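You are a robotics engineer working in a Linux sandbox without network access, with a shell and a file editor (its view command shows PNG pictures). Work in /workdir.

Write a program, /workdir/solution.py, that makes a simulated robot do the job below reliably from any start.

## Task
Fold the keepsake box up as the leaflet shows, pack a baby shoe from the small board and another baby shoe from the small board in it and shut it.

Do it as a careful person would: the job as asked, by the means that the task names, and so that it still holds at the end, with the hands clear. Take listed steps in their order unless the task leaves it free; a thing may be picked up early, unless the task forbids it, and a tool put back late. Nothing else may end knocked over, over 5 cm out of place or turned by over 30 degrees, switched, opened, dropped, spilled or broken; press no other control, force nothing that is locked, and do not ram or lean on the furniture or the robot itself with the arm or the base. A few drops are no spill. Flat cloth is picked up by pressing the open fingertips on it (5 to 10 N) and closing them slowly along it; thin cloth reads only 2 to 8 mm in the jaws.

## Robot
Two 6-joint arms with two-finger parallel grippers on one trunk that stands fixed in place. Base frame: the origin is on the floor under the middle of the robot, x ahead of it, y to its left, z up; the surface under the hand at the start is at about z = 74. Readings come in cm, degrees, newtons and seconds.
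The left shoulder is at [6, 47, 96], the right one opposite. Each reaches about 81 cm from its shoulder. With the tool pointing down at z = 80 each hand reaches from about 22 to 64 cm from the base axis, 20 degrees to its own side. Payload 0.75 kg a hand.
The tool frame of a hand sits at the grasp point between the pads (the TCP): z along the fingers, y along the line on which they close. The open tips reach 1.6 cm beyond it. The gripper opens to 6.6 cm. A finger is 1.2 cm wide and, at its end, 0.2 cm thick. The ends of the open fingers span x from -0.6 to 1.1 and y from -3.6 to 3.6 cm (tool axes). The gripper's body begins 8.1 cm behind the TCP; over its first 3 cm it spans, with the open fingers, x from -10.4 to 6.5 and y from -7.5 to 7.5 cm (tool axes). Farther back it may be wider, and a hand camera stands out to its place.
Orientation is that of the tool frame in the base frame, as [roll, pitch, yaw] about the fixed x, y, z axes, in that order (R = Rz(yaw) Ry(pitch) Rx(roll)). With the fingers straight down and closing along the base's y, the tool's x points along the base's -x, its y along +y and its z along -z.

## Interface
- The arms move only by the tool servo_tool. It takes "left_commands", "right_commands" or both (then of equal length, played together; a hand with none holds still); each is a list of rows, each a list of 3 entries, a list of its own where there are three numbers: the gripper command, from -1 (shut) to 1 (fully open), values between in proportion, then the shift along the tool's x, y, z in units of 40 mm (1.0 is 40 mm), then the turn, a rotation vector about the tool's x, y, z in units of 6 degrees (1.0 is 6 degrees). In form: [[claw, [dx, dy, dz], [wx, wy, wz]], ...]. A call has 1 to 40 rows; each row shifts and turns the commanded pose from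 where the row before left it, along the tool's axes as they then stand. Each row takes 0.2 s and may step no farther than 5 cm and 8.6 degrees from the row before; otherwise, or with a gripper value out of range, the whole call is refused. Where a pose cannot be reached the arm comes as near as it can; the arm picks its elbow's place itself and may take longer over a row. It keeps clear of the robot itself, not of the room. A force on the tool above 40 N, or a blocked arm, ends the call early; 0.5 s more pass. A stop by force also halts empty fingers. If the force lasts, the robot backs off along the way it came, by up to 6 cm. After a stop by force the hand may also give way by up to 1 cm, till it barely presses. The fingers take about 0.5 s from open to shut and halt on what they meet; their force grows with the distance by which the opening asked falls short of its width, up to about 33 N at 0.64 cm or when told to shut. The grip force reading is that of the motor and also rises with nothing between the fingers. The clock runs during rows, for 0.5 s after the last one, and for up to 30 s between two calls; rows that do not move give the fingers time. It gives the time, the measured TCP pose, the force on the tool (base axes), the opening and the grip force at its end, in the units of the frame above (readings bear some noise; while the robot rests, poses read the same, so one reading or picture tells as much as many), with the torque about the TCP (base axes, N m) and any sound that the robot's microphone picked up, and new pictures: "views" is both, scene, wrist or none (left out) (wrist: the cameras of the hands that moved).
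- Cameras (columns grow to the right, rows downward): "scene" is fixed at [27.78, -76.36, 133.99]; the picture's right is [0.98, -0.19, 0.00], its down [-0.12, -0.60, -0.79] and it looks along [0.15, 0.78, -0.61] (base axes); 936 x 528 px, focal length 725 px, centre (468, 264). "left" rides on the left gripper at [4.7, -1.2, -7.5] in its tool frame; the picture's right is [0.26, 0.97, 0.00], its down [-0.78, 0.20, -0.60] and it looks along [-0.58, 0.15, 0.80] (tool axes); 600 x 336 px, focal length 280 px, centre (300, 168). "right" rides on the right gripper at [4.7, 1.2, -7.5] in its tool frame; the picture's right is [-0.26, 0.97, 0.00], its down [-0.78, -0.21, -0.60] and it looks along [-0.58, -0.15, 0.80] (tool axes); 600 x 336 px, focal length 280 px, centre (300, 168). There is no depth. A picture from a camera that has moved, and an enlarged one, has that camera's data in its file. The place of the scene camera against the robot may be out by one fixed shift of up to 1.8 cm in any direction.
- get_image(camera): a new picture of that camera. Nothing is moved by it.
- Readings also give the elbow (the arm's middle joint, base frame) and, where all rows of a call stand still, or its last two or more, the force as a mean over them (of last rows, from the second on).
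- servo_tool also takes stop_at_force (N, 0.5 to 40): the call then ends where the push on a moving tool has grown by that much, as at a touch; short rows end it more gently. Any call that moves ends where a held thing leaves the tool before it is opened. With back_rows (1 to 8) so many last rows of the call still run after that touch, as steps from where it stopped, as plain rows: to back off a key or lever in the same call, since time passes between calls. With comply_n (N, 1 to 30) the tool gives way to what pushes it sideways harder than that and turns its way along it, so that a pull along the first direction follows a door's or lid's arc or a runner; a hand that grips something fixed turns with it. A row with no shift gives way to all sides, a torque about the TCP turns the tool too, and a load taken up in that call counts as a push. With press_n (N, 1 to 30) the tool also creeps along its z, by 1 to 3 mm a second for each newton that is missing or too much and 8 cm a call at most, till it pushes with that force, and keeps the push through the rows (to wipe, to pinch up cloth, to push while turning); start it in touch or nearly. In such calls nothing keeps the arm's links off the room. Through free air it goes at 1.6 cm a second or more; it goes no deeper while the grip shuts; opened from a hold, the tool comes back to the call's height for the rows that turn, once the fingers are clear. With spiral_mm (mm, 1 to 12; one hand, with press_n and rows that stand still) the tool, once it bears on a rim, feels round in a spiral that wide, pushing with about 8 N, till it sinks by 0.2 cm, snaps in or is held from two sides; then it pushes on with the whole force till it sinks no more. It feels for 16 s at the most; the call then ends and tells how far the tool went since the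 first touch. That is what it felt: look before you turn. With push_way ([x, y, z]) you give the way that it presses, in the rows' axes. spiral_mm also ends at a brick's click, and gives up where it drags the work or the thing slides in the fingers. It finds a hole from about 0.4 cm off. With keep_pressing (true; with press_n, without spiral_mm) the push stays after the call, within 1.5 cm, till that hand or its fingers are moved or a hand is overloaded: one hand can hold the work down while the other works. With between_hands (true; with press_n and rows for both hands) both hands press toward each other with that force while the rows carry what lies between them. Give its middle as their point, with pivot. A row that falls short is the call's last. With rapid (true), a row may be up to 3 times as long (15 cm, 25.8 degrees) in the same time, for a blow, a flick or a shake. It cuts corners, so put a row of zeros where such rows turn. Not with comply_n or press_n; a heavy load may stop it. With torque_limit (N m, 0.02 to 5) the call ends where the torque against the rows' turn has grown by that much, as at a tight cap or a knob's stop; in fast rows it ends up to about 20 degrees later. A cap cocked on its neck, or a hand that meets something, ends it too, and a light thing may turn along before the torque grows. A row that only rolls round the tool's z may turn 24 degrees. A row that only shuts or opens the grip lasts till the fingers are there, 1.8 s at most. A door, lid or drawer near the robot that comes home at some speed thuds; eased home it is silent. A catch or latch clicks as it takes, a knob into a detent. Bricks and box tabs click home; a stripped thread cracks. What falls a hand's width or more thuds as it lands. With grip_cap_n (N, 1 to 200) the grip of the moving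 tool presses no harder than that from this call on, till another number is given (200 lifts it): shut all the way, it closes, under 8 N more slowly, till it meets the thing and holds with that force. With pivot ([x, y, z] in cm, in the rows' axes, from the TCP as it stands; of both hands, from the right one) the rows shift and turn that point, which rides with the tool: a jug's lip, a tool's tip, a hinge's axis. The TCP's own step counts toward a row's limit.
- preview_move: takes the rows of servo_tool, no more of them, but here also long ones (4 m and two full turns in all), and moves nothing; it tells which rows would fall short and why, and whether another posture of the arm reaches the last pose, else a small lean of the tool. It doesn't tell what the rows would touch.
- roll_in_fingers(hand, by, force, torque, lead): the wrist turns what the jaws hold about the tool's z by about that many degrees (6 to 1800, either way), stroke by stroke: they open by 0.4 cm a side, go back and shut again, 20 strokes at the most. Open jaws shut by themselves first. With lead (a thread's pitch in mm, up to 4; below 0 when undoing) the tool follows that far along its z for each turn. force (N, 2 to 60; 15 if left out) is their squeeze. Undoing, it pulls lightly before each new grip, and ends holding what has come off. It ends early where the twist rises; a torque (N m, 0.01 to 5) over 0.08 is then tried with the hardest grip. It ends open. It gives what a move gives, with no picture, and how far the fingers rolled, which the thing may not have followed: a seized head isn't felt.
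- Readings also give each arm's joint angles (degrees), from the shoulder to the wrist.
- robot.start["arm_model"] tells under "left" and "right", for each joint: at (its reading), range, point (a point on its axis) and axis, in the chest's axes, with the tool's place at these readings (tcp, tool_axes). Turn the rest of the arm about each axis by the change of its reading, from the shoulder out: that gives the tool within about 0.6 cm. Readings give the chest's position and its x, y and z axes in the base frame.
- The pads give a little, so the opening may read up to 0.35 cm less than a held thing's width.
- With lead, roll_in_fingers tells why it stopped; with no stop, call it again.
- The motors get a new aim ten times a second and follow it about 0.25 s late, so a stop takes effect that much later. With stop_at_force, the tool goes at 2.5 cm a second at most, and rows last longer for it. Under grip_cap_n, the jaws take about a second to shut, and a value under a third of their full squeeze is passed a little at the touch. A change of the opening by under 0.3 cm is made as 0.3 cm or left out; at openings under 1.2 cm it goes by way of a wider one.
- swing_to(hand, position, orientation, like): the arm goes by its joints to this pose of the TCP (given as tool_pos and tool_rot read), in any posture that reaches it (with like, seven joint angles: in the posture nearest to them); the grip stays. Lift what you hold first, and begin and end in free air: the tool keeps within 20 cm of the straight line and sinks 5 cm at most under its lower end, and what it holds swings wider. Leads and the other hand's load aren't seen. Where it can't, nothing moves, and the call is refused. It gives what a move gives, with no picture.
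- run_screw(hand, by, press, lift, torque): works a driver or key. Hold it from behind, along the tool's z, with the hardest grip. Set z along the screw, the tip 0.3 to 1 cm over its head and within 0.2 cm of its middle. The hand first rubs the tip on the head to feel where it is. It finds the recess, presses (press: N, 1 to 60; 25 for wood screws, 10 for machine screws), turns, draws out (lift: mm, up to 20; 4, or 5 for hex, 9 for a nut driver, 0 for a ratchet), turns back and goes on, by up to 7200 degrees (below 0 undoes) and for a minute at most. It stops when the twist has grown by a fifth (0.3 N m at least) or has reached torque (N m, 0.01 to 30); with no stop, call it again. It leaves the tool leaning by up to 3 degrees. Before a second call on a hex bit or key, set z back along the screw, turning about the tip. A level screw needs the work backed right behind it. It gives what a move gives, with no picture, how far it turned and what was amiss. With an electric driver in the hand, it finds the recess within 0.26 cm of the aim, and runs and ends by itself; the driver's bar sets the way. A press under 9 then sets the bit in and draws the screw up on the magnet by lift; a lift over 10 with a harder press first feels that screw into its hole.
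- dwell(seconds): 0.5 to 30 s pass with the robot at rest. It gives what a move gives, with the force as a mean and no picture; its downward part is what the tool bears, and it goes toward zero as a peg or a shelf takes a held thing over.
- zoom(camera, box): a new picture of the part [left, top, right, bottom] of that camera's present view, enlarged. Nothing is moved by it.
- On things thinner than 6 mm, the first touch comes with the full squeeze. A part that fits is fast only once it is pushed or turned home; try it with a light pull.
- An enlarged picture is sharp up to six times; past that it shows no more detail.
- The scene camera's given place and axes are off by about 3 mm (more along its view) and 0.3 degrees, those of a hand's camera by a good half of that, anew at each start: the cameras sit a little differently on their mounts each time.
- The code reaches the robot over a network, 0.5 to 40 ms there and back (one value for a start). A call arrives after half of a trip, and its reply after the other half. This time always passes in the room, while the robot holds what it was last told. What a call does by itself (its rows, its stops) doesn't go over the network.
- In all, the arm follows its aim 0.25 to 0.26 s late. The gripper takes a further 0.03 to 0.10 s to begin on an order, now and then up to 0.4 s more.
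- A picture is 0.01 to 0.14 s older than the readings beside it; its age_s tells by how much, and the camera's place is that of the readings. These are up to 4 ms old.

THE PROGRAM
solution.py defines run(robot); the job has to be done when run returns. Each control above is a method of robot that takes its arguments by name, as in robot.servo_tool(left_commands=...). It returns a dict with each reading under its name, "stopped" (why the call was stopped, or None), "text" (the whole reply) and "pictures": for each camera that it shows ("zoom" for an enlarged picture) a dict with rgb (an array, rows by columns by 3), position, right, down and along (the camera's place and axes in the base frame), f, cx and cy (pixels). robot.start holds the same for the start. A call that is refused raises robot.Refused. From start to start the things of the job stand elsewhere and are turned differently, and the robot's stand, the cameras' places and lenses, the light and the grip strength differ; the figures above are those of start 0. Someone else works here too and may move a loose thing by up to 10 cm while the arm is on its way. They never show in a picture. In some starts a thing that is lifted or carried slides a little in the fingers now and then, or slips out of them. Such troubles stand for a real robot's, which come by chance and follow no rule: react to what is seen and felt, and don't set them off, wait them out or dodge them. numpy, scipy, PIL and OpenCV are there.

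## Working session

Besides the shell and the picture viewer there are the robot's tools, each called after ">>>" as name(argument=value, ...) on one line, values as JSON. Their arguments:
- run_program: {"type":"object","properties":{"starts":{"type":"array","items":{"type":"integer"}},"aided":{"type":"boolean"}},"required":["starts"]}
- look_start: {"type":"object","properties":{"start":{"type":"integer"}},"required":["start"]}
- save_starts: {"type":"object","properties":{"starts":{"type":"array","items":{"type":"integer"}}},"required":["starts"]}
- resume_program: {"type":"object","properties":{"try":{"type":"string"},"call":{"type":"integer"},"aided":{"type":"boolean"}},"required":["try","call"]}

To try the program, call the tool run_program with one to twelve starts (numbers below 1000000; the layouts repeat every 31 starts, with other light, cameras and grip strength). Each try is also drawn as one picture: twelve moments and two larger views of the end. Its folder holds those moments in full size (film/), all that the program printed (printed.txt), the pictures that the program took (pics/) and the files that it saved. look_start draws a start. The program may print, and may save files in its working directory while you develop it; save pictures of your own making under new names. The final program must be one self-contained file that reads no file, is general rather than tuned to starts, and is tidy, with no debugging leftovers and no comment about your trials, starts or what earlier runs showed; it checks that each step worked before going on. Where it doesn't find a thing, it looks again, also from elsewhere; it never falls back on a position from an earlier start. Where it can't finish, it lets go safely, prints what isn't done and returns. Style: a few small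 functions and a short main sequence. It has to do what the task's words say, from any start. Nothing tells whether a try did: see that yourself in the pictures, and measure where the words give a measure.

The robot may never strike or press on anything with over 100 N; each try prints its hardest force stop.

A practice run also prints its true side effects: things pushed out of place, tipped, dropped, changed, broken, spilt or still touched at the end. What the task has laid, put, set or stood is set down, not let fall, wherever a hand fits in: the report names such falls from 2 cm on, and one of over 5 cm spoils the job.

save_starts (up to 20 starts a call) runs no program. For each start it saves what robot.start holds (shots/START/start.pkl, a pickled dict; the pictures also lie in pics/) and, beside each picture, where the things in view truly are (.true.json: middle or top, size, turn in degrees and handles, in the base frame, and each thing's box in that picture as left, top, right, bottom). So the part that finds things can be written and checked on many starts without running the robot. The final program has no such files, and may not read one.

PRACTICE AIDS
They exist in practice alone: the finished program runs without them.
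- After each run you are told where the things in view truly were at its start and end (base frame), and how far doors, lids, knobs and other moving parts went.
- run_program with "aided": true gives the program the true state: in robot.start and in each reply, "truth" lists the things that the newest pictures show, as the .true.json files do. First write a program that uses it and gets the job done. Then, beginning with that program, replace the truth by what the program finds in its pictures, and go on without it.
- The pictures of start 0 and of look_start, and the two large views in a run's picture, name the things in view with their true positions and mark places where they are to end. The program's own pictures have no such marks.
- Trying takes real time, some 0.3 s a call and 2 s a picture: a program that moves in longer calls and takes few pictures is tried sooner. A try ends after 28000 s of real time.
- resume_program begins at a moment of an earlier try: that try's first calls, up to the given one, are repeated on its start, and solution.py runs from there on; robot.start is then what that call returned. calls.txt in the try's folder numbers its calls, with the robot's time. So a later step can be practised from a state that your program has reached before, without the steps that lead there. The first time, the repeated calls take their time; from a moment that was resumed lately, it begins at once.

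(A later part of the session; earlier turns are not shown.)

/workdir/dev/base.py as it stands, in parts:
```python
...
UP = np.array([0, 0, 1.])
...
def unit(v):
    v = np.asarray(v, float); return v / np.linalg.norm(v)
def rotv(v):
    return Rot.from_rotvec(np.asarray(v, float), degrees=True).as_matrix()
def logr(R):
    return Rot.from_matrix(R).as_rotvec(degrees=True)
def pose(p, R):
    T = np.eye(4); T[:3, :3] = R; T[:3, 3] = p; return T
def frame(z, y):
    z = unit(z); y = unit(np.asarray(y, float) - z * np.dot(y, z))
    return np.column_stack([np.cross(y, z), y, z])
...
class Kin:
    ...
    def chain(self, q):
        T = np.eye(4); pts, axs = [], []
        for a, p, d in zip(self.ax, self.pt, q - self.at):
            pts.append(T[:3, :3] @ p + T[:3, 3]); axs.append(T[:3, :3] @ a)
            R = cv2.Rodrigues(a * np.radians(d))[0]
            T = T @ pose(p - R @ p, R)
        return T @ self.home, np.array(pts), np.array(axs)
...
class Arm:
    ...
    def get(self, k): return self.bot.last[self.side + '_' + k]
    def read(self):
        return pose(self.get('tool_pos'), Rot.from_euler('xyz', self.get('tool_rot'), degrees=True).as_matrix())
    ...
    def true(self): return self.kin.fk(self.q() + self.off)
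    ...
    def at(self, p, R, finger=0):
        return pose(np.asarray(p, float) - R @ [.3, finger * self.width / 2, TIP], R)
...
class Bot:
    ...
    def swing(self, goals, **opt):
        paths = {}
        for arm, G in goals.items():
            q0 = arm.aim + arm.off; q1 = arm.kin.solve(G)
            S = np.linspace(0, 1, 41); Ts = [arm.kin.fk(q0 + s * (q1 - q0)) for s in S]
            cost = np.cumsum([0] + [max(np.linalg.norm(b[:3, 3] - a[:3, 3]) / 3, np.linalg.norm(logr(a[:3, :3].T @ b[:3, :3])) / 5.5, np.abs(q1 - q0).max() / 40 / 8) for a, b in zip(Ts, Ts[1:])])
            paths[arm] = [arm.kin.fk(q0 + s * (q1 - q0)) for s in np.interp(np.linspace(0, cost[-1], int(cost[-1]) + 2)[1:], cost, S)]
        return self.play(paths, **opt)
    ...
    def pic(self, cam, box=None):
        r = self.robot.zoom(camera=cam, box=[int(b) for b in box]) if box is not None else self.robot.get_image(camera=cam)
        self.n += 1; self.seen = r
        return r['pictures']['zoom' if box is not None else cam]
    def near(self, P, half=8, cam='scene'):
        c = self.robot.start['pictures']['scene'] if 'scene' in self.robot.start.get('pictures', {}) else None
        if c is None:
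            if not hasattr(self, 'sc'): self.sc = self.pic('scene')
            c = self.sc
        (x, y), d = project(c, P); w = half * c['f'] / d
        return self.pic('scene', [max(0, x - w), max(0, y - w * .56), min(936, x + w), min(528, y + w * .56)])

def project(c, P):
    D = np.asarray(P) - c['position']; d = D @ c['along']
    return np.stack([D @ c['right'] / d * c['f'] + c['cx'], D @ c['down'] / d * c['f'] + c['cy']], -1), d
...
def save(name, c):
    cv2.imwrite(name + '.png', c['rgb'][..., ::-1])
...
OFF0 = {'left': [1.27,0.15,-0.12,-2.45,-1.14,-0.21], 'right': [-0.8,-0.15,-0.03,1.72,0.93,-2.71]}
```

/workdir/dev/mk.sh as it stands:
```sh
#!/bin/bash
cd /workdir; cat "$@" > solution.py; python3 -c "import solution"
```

View /workdir/tmp/a.png

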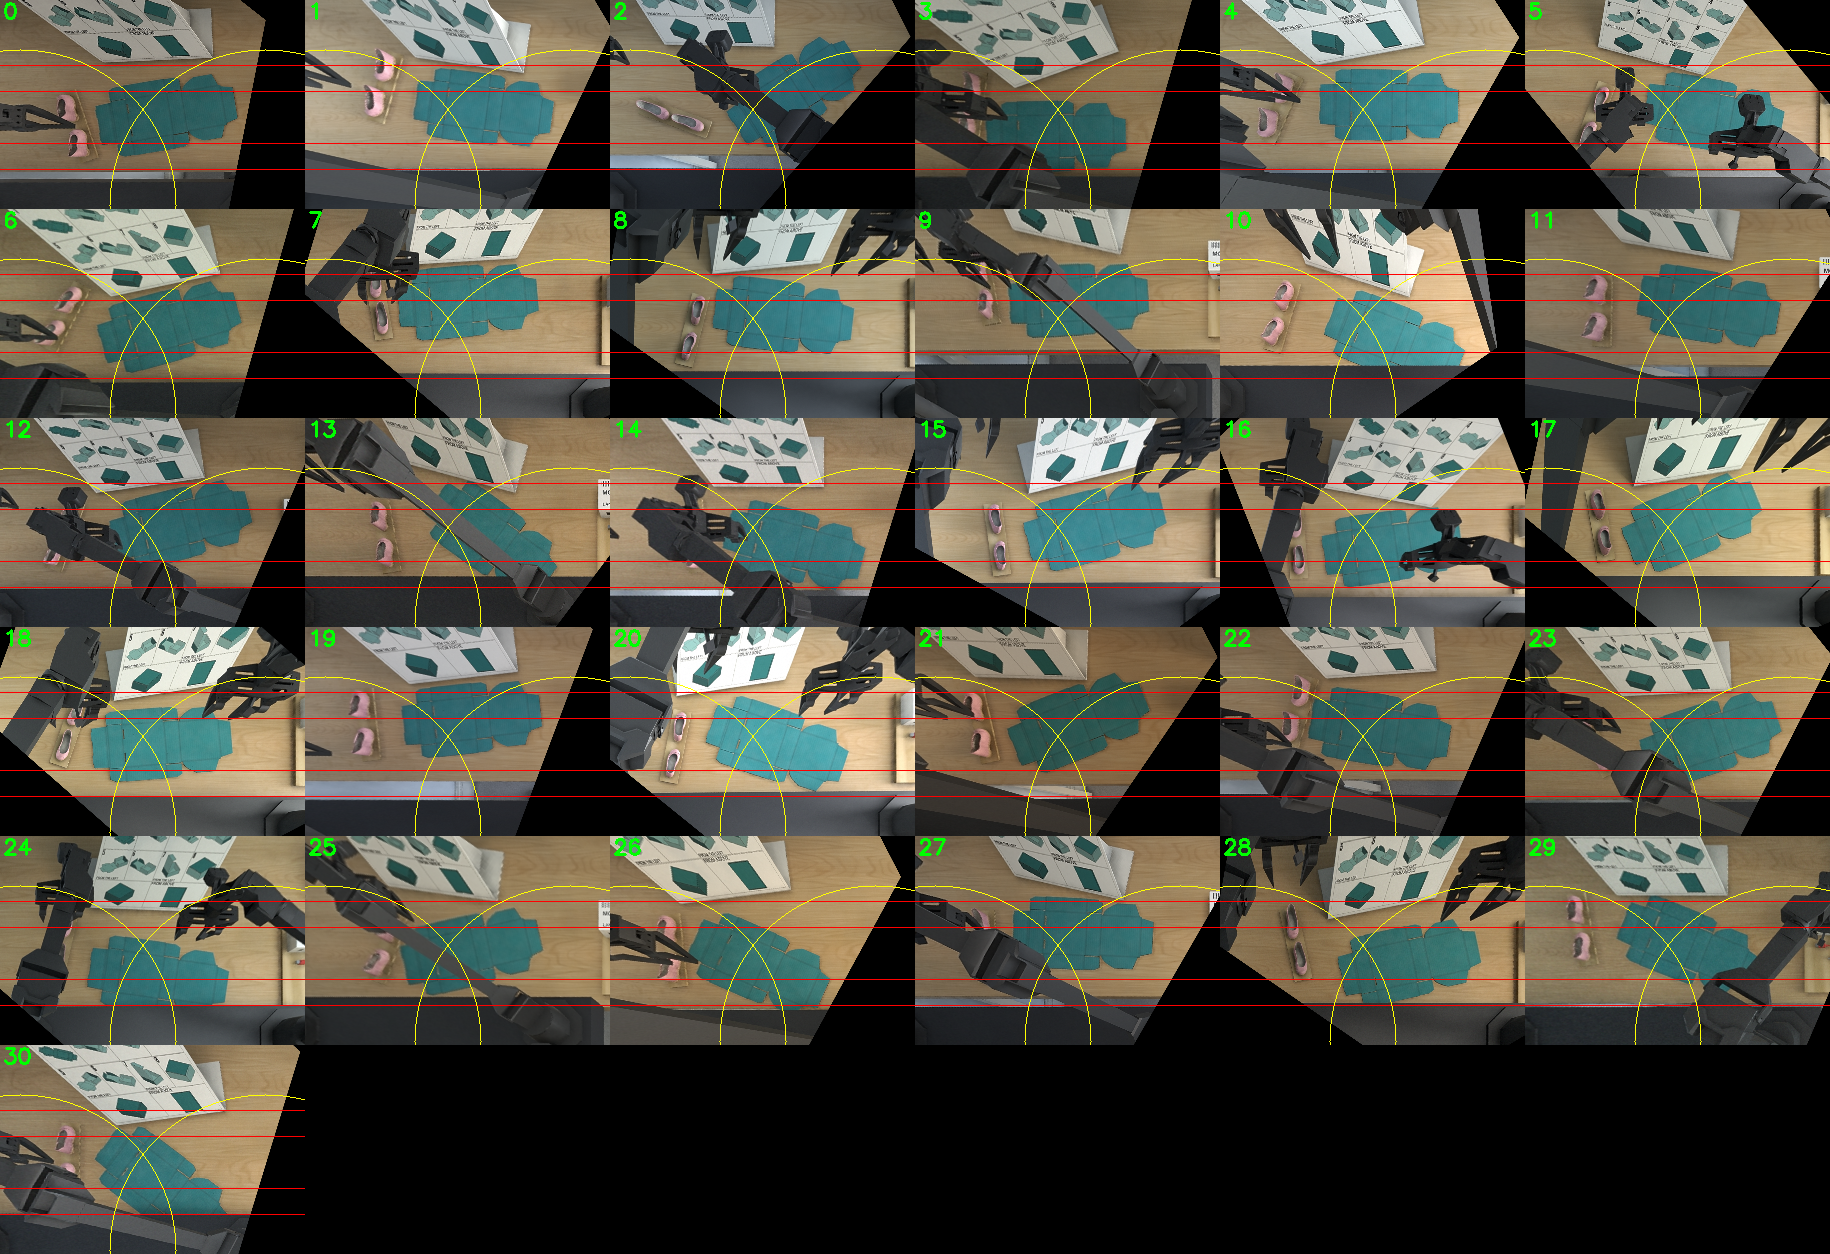

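```bash
cd /workdir; cat > dev/e8.py <<'EOF'
def run(robot):
    b=Bot(robot); L,R=b.L,b.R
    L.off=np.array(OFF0['left']); R.off=np.array(OFF0['right'])
    c=robot.start['pictures']['scene']; out=[]
    al=np.array(c['along']); h=unit([al[0],al[1],0]); rt=np.array(c['right'])
    p=np.array([38,-25,88.])
    for k,y in enumerate((rt,-h,h)):
        zz=unit(-UP+.55*h)
        b.swing({R:pose(p,frame(zz,y))})
        cc=b.near(p-8*zz,26); out.append((cc,R.true())); save(f'g{k}',cc)
    pickle.dump(out,open('g.pkl','wb'))
    b.swing({R:R.at([30,-12,90],frame(-UP,[-1,0,0]),1)})
    for x in (26,23,21,19):
        for ty,tx in ((10,0),(18,24),(30,24)):
            Rr=rotv([0,-ty,0])@rotv([tx,0,0])@frame(-UP,[-1,0,0])
            G=R.at([x,-12,74.],Rr,1); D=np.linalg.inv(R.read())@G
            r=robot.preview_move(right_commands=[[1,list(D[:3,3]/4),list(logr(D[:3,:3])/6)]])
            print(x,ty,tx,r['text'][:230].replace('\n',' '))
    save('st',b.pic('right'))
EOF
dev/mk.sh dev/base.py dev/e8.py
```

```text
(no output)
```

>>> run_program(starts=[0], aided=true)

```text
start 0: the program ran to its end; ended at 28 s after 21 calls; force stops 0; side effects: none; picture: runs/019_start0/film.png
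truly, at the start (base frame, cm): keepsake box middle [41.0, -1.6, 74.1], turned -171.0 degrees; baby shoe middle [44.2, 27.9, 76.2], turned -68.0 degrees; keepsake box inside top [41.0, -1.8, 74.3], turned -171.0 degrees; baby shoe middle [30.9, 23.5, 76.2], turned -73.0 degrees; keepsake box right side middle [30.2, -3.4, 74.1], turned to -0.0 degrees (shut 90.0, open 0.0); keepsake box right back ear middle [32.0, -14.0, 74.1], turned to 0.0 degrees (shut 90.0, open 0.0); keepsake box back wall middle [42.8, -12.4, 74.1], turned to -0.0 degrees (shut 90.0, open 0.0); keepsake box right front ear middle [28.5, 7.2, 74.1], turned to -0.0 degrees (shut 90.0, open 0.0); keepsake box right lid wing middle [34.9, -24.6, 74.1], turned to 0.0 degrees (shut 90.0, open 0.0); keepsake box lid middle [44.5, -22.6, 74.1], turned to 0.0 degrees (shut 90.0, open 0.0); keepsake box front wall middle [39.2, 9.2, 74.1], turned to -0.0 degrees (shut 90.0, open 0.0); keepsake box left side middle [51.8, 0.2, 74.1], turned to -0.0 degrees (shut 90.0, open 0.0); keepsake box left back ear middle [53.5, -10.4, 74.1], turned to 0.0 degrees (shut 90.0, open 0.0); keepsake box wall top middle [38.7, 12.2, 74.1], turned to -0.0 degrees (shut 90.0, open 0.0); small board middle [37.5, 25.8, 74.2], turned -71.0 degrees; keepsake box inner wall middle [38.2, 15.2, 74.1], turned to -0.0 degrees (shut 90.0, open 0.0)
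truly, at the end (base frame, cm): keepsake box middle [41.0, -1.6, 74.1], turned -171.0 degrees; baby shoe middle [44.2, 27.9, 76.2], turned -68.0 degrees; keepsake box inside top [41.0, -1.8, 74.3], turned -171.0 degrees; baby shoe middle [30.9, 23.5, 76.2], turned -73.0 degrees; keepsake box right back ear middle [32.0, -14.0, 74.1], turned to 0.0 degrees (shut 90.0, open 0.0); keepsake box right side middle [30.2, -3.4, 74.1], turned to -0.0 degrees (shut 90.0, open 0.0); keepsake box back wall middle [42.8, -12.4, 74.1], turned to -0.0 degrees (shut 90.0, open 0.0); keepsake box right lid wing middle [34.9, -24.6, 74.1], turned to 0.0 degrees (shut 90.0, open 0.0); keepsake box lid middle [44.5, -22.6, 74.1], turned to 0.0 degrees (shut 90.0, open 0.0); keepsake box right front ear middle [28.5, 7.2, 74.1], turned to -0.0 degrees (shut 90.0, open 0.0); keepsake box left back ear middle [53.5, -10.4, 74.1], turned to 0.0 degrees (shut 90.0, open 0.0); keepsake box front wall middle [39.2, 9.2, 74.1], turned to -0.0 degrees (shut 90.0, open 0.0); keepsake box left side middle [51.8, 0.2, 74.1], turned to -0.0 degrees (shut 90.0, open 0.0); keepsake box left lid wing middle [54.2, -21.3, 74.1], turned to 0.0 degrees (shut 90.0, open 0.0); keepsake box lid flap middle [46.1, -32.4, 74.1], turned to 0.0 degrees (shut 90.0, open 0.0); keepsake box wall top middle [38.7, 12.2, 74.1], turned to -0.0 degrees (shut 90.0, open 0.0)
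truly, parts that move: keepsake box right side turns from 90 (shut) to 0 (open) degrees: -0 at the start, -0 to -0 on the way, -0 at the end; keepsake box right back ear turns from 90 (shut) to 0 (open) degrees: 0 at the start, 0 to 0 on the way, 0 at the end; keepsake box back wall turns from 90 (shut) to 0 (open) degrees: -0 at the start, -0 to -0 on the way, -0 at the end; keepsake box right front ear turns from 90 (shut) to 0 (open) degrees: -0 at the start, -0 to -0 on the way, -0 at the end; keepsake box right lid wing turns from 90 (shut) to 0 (open) degrees: 0 at the start, 0 to 0 on the way, 0 at the end; keepsake box lid turns from 90 (shut) to 0 (open) degrees: 0 at the start, 0 to 0 on the way, 0 at the end; keepsake box front wall turns from 90 (shut) to 0 (open) degrees: -0 at the start, -0 to -0 on the way, -0 at the end; keepsake box left side turns from 90 (shut) to 0 (open) degrees: -0 at the start, -0 to -0 on the way, -0 at the end
26 10 0 every row is in reach
26 18 24 right hand would fall short: row 1 (row 1: the arm can't take that pose from this posture; short by 0.8 cm and 1.0 degrees; another posture of the arm reaches the last pose)
26 30 24 right hand would fall short: row 1 (row 1: the arm would meet the robot's body; short by 1.4 cm and 3.0 degrees; no clear posture reaches the last pose from here; it does with the tool turned by [-11.0, 10.0, -2.0] degrees about t
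23 10 0 right hand would fall short: row 1 (row 1: the arm would meet the robot's body; short by 0.5 cm and 0.0 degrees; no clear posture reaches the last pose from here; it does with the tool turned by [-11.0, 11.0, -2.0] degrees about t
23 18 24 right hand would fall short: row 1 (row 1: the arm can't take that pose from this posture; short by 2.1 cm and 4.0 degrees; no clear posture reaches the last pose from here; it does with the tool turned by [-2.0, 14.0, 6.0] degree
23 30 24 right hand would fall short: row 1 (row 1: the arm would meet the robot's body; short by 3.7 cm and 9.0 degrees; no clear posture reaches the last pose from here; it does with the tool turned by [-7.0, 27.0, 11.0] degrees about th
21 10 0 right hand would fall short: row 1 (row 1: the arm would meet the robot's body; short by 1.3 cm and 1.0 degrees; no clear posture reaches the last pose from here; it does with the tool turned by [0.0, 15.0, 0.0] degrees about the 
21 18 24 right hand would fall short: row 1 (row 1: the arm would meet the robot's body; short by 3.0 cm and 5.0 degrees; no clear posture reaches the last pose from here; it does with the tool turned by [-23.0, 19.0, 2.0] degrees about th
21 30 24 right hand would fall short: row 1 (row 1: the arm would meet the robot's body; short by 4.0 cm and 9.0 degrees; no clear posture reaches the last pose from here)
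19 10 0 right hand would fall short: row 1 (row 1: the arm would meet the robot's body; short by 3.5 cm and 2.0 degrees; no clear posture reaches the last pose from here; it does with the tool turned by [0.0, 30.0, 0.0] degrees about the 
19 18 24 right hand would fall short: row 1 (row 1: the arm would meet the robot's body; short by 4.4 cm and 7.0 degrees; no clear posture reaches the last pose from here)
19 30 24 right hand would fall short: row 1 (row 1: the arm would meet the robot's body; short by 5.4 cm and 11.0 degrees; no clear posture reaches the last pose from here)
```

```bash
cd /workdir; cat > dev/geom.py <<'EOF'
import numpy as np, itertools
def boxpts(x,y,z): return np.array(list(itertools.product(x,y,z)),float)
def parts(w,side='right'):
    """convex parts of a hand in its tool frame"""
    s=1 if side=='right' else -1; out={}
    for f in (1,-1):
        out[f'finger{f}']=np.vstack([boxpts((-.2,.8),(f*w/2,f*(w/2+.25)),(1.6,)),boxpts((-2.4,3.0),(f*(w/2+.5),f*(w/2+2.9)),(-4.1,-8.1))])
    out['rail']=boxpts((-2,2),(-7.5,7.5),(-8.1,-10.6))
    out['body']=boxpts((-2.5,2.5),(-3,3),(-10.6,-21))
    out['cam']=boxpts((3.4,6.5),(s*1.2-1.3,s*1.2+1.3),(-7.2,-10.2))
    out['mount']=boxpts((-10.4,-2),(-2.3,2.3),(-8.3,-14))
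    return out
EOF
cat > tmp/ov.py <<'EOF'
import sys; sys.path.insert(0,'dev')
from base import *; from geom import parts
from scipy.spatial import ConvexHull
D=pickle.load(open('runs/019_start0/g.pkl','rb')); ims=[]
for c,T in D:
    im=(255*(c['rgb'][...,::-1]/255.)**.55).astype('u1').copy()
    for n,P in parts(6.6).items():
        x=project(c,P@T[:3,:3].T+T[:3,3])[0]; h=ConvexHull(x).vertices
        cv2.polylines(im,[x[h].astype('i4')],True,(0,0,255),1)
    ims.append(im[:,170:770])
cv2.imwrite('tmp/a.png',np.hstack(ims))
EOF
python3 tmp/ov.py
```

```text
(no output)
```

View /workdir/tmp/a.png

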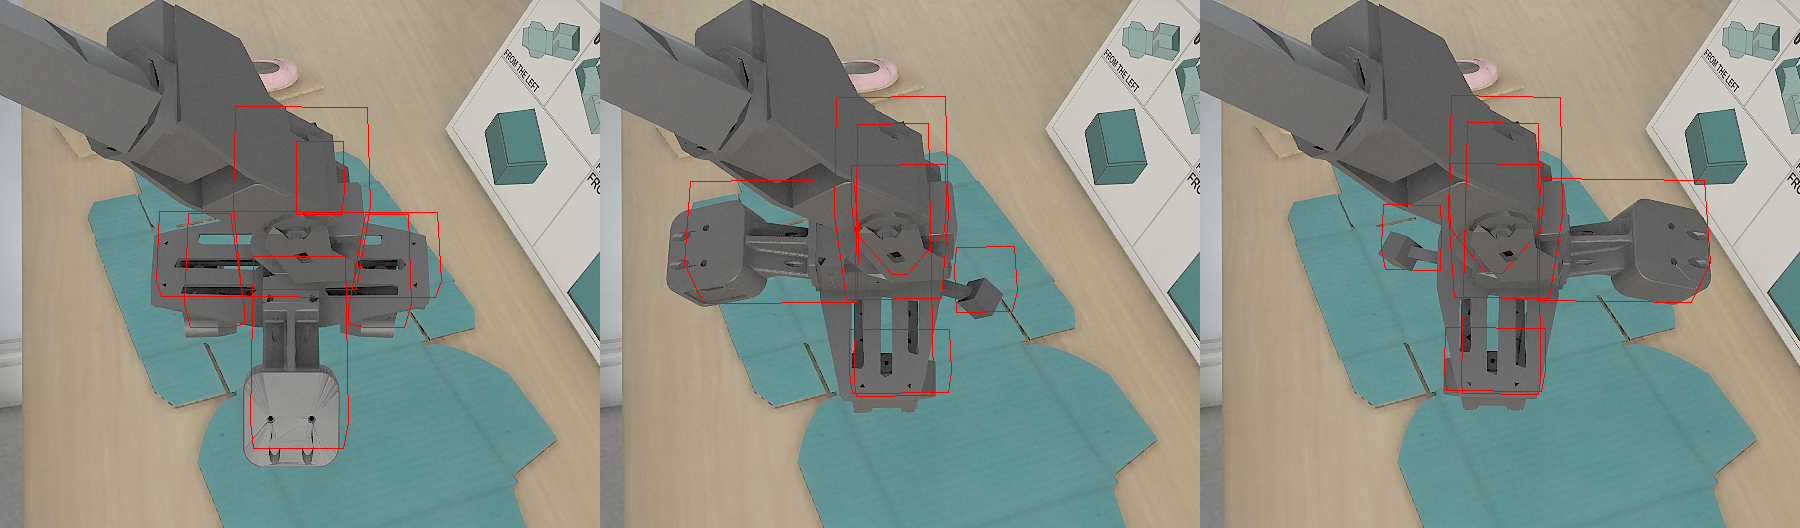

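```bash
mkdir -p /workdir/src; cd /workdir; cat > src/core.py <<'EOF'
import cv2
import numpy as np
from scipy.ndimage import map_coordinates
from scipy.optimize import least_squares
from scipy.spatial.transform import Rotation

X, Y, UP = np.eye(3)
TABLE = 74.0
OPEN = 6.6
TIP = np.array([0.3, 0, 1.6])                    # middle of the shut fingertips, tool frame
LAG = np.array([.2, .65, .45, .2, .2, .4])       # degrees by which friction holds each joint back
GIVE = np.array([.7, .2, .28, .7, .42, 2.])      # degrees by which each joint yields per N m
JOINTS = [0, 1, 3, 4, 5, 6]


class Failure(Exception):
    """A step of the job could not be completed."""


# ---------------------------------------------------------------- geometry

def unit(v):
    return np.asarray(v, float) / np.linalg.norm(v)


def rot(v):
    """Rotation matrix of a rotation vector in degrees."""
    return cv2.Rodrigues(np.radians(np.asarray(v, float)))[0]


def rotvec(R):
    return Rotation.from_matrix(R).as_rotvec(degrees=True)


def pose(p, R=np.eye(3)):
    T = np.eye(4)
    T[:3, :3], T[:3, 3] = R, p
    return T


def about(point, v):
    """Turn by the rotation vector v about an axis through point."""
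    R = rot(v)
    return pose(point - R @ point, R)


def apply(T, p):
    return np.asarray(p, float) @ T[:3, :3].T + T[:3, 3]


def frame(z, x):
    """Tool orientation with the fingers along z and the hand camera on the side x."""
    z = unit(z)
    x = unit(x - z * np.dot(x, z))
    return np.column_stack([x, np.cross(z, x), z])


def leaning(toward, degrees, camera):
    """Fingers down, the wrist leaning toward a level direction."""
    return rot(degrees * np.cross(UP, unit(toward))) @ frame(-UP, camera)


def tool(p, R, offset=0):
    """TCP pose that puts the fingertips, or a point offset from them, at p."""
    return pose(np.asarray(p, float) - R @ (TIP + offset), R)


def blend(A, B, s):
    turn = rotvec(A[:3, :3].T @ B[:3, :3])
    return pose(A[:3, 3] + s * (B[:3, 3] - A[:3, 3]), A[:3, :3] @ rot(s * turn))


def gap(A, B):
    """Distance and angle between two poses."""
    return np.linalg.norm(B[:3, 3] - A[:3, 3]), np.linalg.norm(rotvec(A[:3, :3].T @ B[:3, :3]))


# ---------------------------------------------------------------- arms

class Chain:
    """Kinematics of one arm."""

    def __init__(self, start, side):
        model, chest = start['arm_model'][side], np.array(start['chest position'])
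        self.at = np.array(model['at'])[JOINTS]
        self.limits = np.array(model['range'])[JOINTS].T
        self.points = np.array(model['point'])[JOINTS] + chest
        self.axes = np.array([unit(model['axis'][i]) for i in JOINTS])
        axes = Rotation.from_matrix(np.transpose(model['tool_axes'])).as_matrix()
        self.home = pose(model['tcp'] + chest, axes)

    def jacobian(self, q):
        T, points, axes = np.eye(4), [], []
        for point, axis, angle in zip(self.points, self.axes, q - self.at):
            points.append(apply(T, point))
            axes.append(T[:3, :3] @ axis)
            T = T @ about(point, axis * angle)
        T = T @ self.home
        return T, np.vstack([np.cross(axes, T[:3, 3] - points).T, np.transpose(axes)])

    def forward(self, q):
        return self.jacobian(q)[0]

    def inverse(self, G, q):
        """Joint angles near q for the pose G, and the miss that remains."""
        for _ in range(40):
            T, J = self.jacobian(q)
            error = np.r_[G[:3, 3] - T[:3, 3], 20 * cv2.Rodrigues(G[:3, :3] @ T[:3, :3].T)[0].ravel()]
            if np.abs(error).max() < 2e-3:
                break
            J[3:] *= 20
            step = np.degrees(np.linalg.solve(J.T @ J + .3 * np.eye(6), J.T @ error))
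            q = np.clip(q + step * min(1, 25 / np.abs(step).max()), *self.limits)
        return q, np.abs(error).max()

    def solve(self, G):
        """Joint angles for the pose G with the elbow up and the wrist bent down."""
        out = G[:3, 3] - 20 * G[:3, 2] - self.points[1]
        waist = self.axes[0][2] * np.degrees(np.arctan2(out[1], out[0]))
        spin = rotvec(frame(G[:3, 2], -out * [1, 1, 0] - 30 * UP).T @ G[:3, :3])[2]
        tries = [self.inverse(G, np.array([waist, 25, 80, 0, 60, np.clip(s * spin, -170, 170)])) for s in (1, -1)]
        return min(tries, key=lambda t: (t[1] > .05, t[0][4] < 0, abs(t[0][3])))


class Arm:
    """Queues the rows of one arm, with allowance for its joint offsets, friction and give."""

    def __init__(self, rig, side):
        self.rig, self.side = rig, side
        self.sign = 1 if side == 'left' else -1
        self.chain = Chain(rig.start, side)
        self.offsets = np.zeros(6)
        self.width = self.reading('grip_width')
        self.free = True
        self.rows = []
        self.reset()

    def reset(self):
        self.way, self.bend, self.load = np.zeros(6), np.zeros(6), np.zeros(3)
        self.aim = self.joints()

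    def reading(self, name):
        return self.rig.last[f'{self.side}_{name}']

    def joints(self):
        """Joint readings, refined by the finer reading of the TCP."""
        q = np.array(self.reading('joint angles'))[JOINTS]
        T, J = self.chain.jacobian(q)
        J, error = J[:3], self.reading('tool_pos') - T[:3, 3]
        return q + np.degrees(J.T @ np.linalg.solve(J @ J.T + 10 * np.eye(3), error))

    def pose(self):
        return self.chain.forward(self.joints() + self.offsets)

    def goal(self):
        return self.chain.forward(self.aim + self.offsets)

    def command(self):
        return self.chain.forward(self.aim + self.bend + LAG * self.way)

    def row(self, q, load, width):
        T, J = self.chain.jacobian(q)
        bend = GIVE * (J.T @ np.r_[load, np.cross(T[:3, :3] @ TIP, load)]) / 100
        before, q = self.command(), q - self.offsets
        self.way = np.clip(self.way + (q + bend - self.aim - self.bend) / .06, -1, 1)
        self.aim, self.bend, self.load, self.width = q, bend, load, width
        D = np.linalg.inv(before) @ self.command()
        claw = min(1., 2 * width / OPEN - 1)
        self.rows.append([claw, (D[:3, 3] / 4).tolist(), (rotvec(D[:3, :3]) / 6).tolist()])

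    def to(self, G, load=None, width=None, step=2.5, turn=5, rows=1):
        """Queue a straight move; load is the force that the fingertips exert at its end."""
        A, load0, width0 = self.goal(), self.load, self.width
        load = load0 if load is None else load * np.ones(3)
        width = width0 if width is None else width
        distance, angle = gap(A, G)
        count = max(rows, int(max(distance / step, angle / turn, np.linalg.norm(load - load0) / 4)) + 1)
        for s in np.arange(1, count + 1) / count:
            q, miss = self.chain.inverse(blend(A, G, s), self.aim + self.offsets)
            if miss > .5:
                raise Failure(f'the {self.side} hand cannot reach {np.round(G[:3, 3])}')
            self.row(q, load0 + s * (load - load0), width0 + s * (width - width0))
        return self

    def shift(self, by, **how):
        return self.to(pose(by) @ self.goal(), **how)

    def stay(self, **how):
        return self.to(self.goal(), **how)

    def swing(self, G, width=None):
        """Queue a move by the joints through free air."""
        q0, (q1, miss) = self.aim + self.offsets, self.chain.solve(G)
        if miss > .5:
            raise Failure(f'the {self.side} hand cannot reach {np.round(G[:3, 3])}')
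        path = np.linspace(q0, q1, 21)
        poses = [self.chain.forward(q) for q in path]
        steps = np.array([gap(a, b) for a, b in zip(poses, poses[1:])]) / [3.2, 6]
        cost = np.r_[0, np.cumsum(np.maximum(steps.max(1), np.abs(q1 - q0).max() / 160 + 1e-6))]
        for c in np.linspace(0, cost[-1], int(cost[-1]) + 2)[1:]:
            s = np.interp(c, cost, np.linspace(0, 1, 21))
            self.row(q0 + s * (q1 - q0), np.zeros(3), self.width if width is None else width)
        return self

    def go(self, **options):
        return self.rig.go(**options)


class Rig:
    """Both arms and the cameras."""

    def __init__(self, robot):
        self.robot = robot
        self.start = self.last = robot.start
        self.left, self.right = self.arms = Arm(self, 'left'), Arm(self, 'right')

    def go(self, **options):
        """Play the queued rows of both arms together; False if the move was stopped."""
        moving = [arm for arm in self.arms if arm.rows]
        count = max(len(arm.rows) for arm in moving)
        rows = {}
        for arm in moving:
            still = [arm.rows[-1][0], [0, 0, 0], [0, 0, 0]]
            rows[f'{arm.side}_commands'], arm.rows = arm.rows + [still] * (count - len(arm.rows)), []
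        for i in range(0, count, 40):
            self.last = self.robot.servo_tool(**{key: r[i:i + 40] for key, r in rows.items()}, **options)
            if self.last['stopped']:
                for arm in moving:
                    arm.reset()
                return False
        for arm in moving:
            if arm.free and not arm.load.any():
                arm.aim = arm.joints()
        return True


EOF
cat > src/model.py <<'EOF'
# ---------------------------------------------------------------- the box
# Flat blank, base in the middle: x leads to the far side wall, y to the front wall.

CARD = 0.3


def mirrored(half):
    return half + [(-x, y) for x, y in half[::-1]]


def blank_panels():
    """Each panel's parent, a point of its crease, the way out from the crease, and its outline."""
    panels = {
        'base': (None, None, None, mirrored([(8.15, 8.15), (8.15, -8.15)])),
        'front': ('base', (0, 8.15), Y, mirrored([(8.28, 13.66), (8.28, 8.15)])),
        'top': ('front', (0, 13.66), Y, mirrored([(7.9, 14.34), (7.9, 13.66)])),
        'inner': ('top', (0, 14.34), Y, mirrored([(7.57, 19.78), (7.9, 14.34)])),
        'back': ('base', (0, -8.15), -Y, mirrored([(8.28, -8.15), (8.28, -13.66)])),
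        'lid': ('back', (0, -13.66), -Y, mirrored([(7.8, -13.66), (7.8, -28.97)])),
        'flap': ('lid', (0, -28.97), -Y, mirrored([(7.4, -28.97), (6.1, -33.5)])),
    }
    wing = [(7.8, -14.2), (9, -14.4), (10.3, -15.7), (11.5, -17.3), (12.45, -19.2), (12.45, -26.3), (7.8, -28.1)]
    ear = [(8.48, 7.8), (8.48, 13.75), (12.4, 13.75), (13.45, 11.9), (13.45, 7.8)]
    for side, s in (('far', 1), ('near', -1)):
        wall = [(8.15, 7.8), (13.65, 7.8), (13.65, -7.8), (8.15, -7.8)]
        panels[f'{side} wall'] = ('base', (s * 8.15, 0), s * X, [(s * x, y) for x, y in wall])
        panels[f'{side} wing'] = ('lid', (s * 7.8, -22.75), s * X, [(s * x, y) for x, y in wing])
        for end, e in (('front', 1), ('back', -1)):
            outline = [(s * x, e * y) for x, y in ear]
            panels[f'{side} {end} ear'] = (f'{side} wall', (s * 11, e * 7.8), e * Y, outline)
    return panels


PANELS = blank_panels()


def placed(x, y, yaw):
    return pose([x, y, TABLE], rot(yaw * UP))


def crease(name):
    """A point of a panel's crease, the way out from it and the panel's length, in the flat blank."""
    _, point, out, outline = PANELS[name]
    return np.array([*point, CARD / 2]), out, np.max((np.array(outline) - point) @ out[:2])


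class Box:
    """Where the box stands (x, y, yaw) and how far each crease is folded."""

    def __init__(self, place):
        self.place = np.array(place, float)
        self.angles = {name: 0. for name in PANELS if name != 'base'}

    def frame(self, name='base', angle=None):
        """Takes points of a panel from the flat blank to the robot's frame."""
        if name == 'base':
            return placed(*self.place)
        parent, point, out, _ = PANELS[name]
        angle = self.angles[name] if angle is None else angle
        return self.frame(parent) @ about(np.array([*point, CARD / 2]), angle * np.cross(out, UP))


EOF
cat > src/devhead.py <<'EOF'
import pickle, os
np.set_printoptions(precision=1, suppress=True, linewidth=200)
NAMES={'right side':'near wall','left side':'far wall','right front ear':'near front ear','left front ear':'far front ear','right back ear':'near back ear','left back ear':'far back ear','front wall':'front','wall top':'top','inner wall':'inner','back wall':'back','lid':'lid','right lid wing':'near wing','left lid wing':'far wing','lid flap':'flap'}
OFF0 = {'left': [1.27,0.15,-0.12,-2.45,-1.14,-0.21], 'right': [-0.8,-0.15,-0.03,1.72,0.93,-2.71]}
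def truth(r):
    o={}
    for t in r.get('truth') or []:
        if 'now' in t: o[NAMES[t['name'][13:]]]=t['now']
        if t['name']=='keepsake box': o['place']=[*t['centre'][:2],(t['yaw']+360)%360-180]; o['tilt']=t['tilt']
    return o
def short(o): return ' '.join(f"{''.join(w[0] for w in k.split()) if ' ' in k else k}{'g' if 'wing' in k else ''}={v:.0f}" for k,v in o.items() if k!='place' and abs(v)>.9)+f" {o.get('place')}"
RIG=[]
def log(tag,arm=None,box=None,only=None):
    r=RIG[0].last; s=''; t=truth(r)
    if only: t={k:v for k,v in t.items() if k in only or k in('place','tilt')}
    if arm: s=f"{apply(np.linalg.inv(box.frame())@arm.pose(),TIP)} F{np.array(arm.reading('ft_force'))} w{arm.reading('grip_width')}"
    print(f"#{RIG[0].robot.n}",tag,s,short(t))
def snap(name,P=None,half=22,cam='scene'):
    rig=RIG[0]
    if getattr(rig.robot.r,'fake',0): return
    if cam!='scene': c=rig.robot.get_image(camera=cam)['pictures'][cam]
    else:
        c=rig.start['pictures']['scene']; D=np.array(P)-c['position']; d=D@c['along']; x,y=D@c['right']/d*c['f']+c['cx'],D@c['down']/d*c['f']+c['cy']; w=half*c['f']/d
        c=rig.robot.zoom(camera='scene',box=[int(v) for v in (max(0,x-w),max(0,y-w*.56),min(936,x+w),min(528,y+w*.56))])['pictures']['zoom']
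    cv2.imwrite(name+'.png',c['rgb'][...,::-1])
class Counted:
    def __init__(s,r): s.r=r; s.n=0; s.start=r.start; s.Refused=r.Refused
    def __getattr__(s,k):
        def f(**a):
            s.n+=1; o=getattr(s.r,k)(**a)
            if o.get('stopped'): print('STOP',s.n,o['stopped'][:150])
            elif k=='servo_tool' and 'short' in o['text']: print('SHORT',s.n,[l for l in o['text'].split('\n') if 'short' in l][0][:200])
            return o
        return f
EOF
python3 - <<'EOF'
import pickle
s=pickle.load(open('/workdir/shots/0/start.pkl','rb')); print(s.keys()); print(s['arm_model']['left']['range'])
EOF
cat runs/017_start0/calls.txt | head -5; grep -l "cannot\|short" runs/*/calls.txt
```

```text
dict_keys(['stopped', 'text', 't', 'left_tool_pos', 'left_tool_rot', 'left_ft_force', 'left_wrist_torque', 'left_grip_width', 'left_grasp_force', 'left_joint angles', 'left_elbow', 'right_tool_pos', 'right_tool_rot', 'right_ft_force', 'right_wrist_torque', 'right_grip_width', 'right_grasp_force', 'right_joint angles', 'right_elbow', 'chest position', 'chest axes', 'pictures', 'arm_model'])
[[-175.0, 175.0], [-104.0, 70.0], [0.0, 0.0], [2.0, 178.0], [-175.0, 175.0], [-105.0, 126.0], [-175.0, 175.0]]
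1 3.0 s servo_tool
2 3.0 s get_image
3 6.8 s servo_tool
4 7.9 s servo_tool
5 8.8 s servo_tool
```

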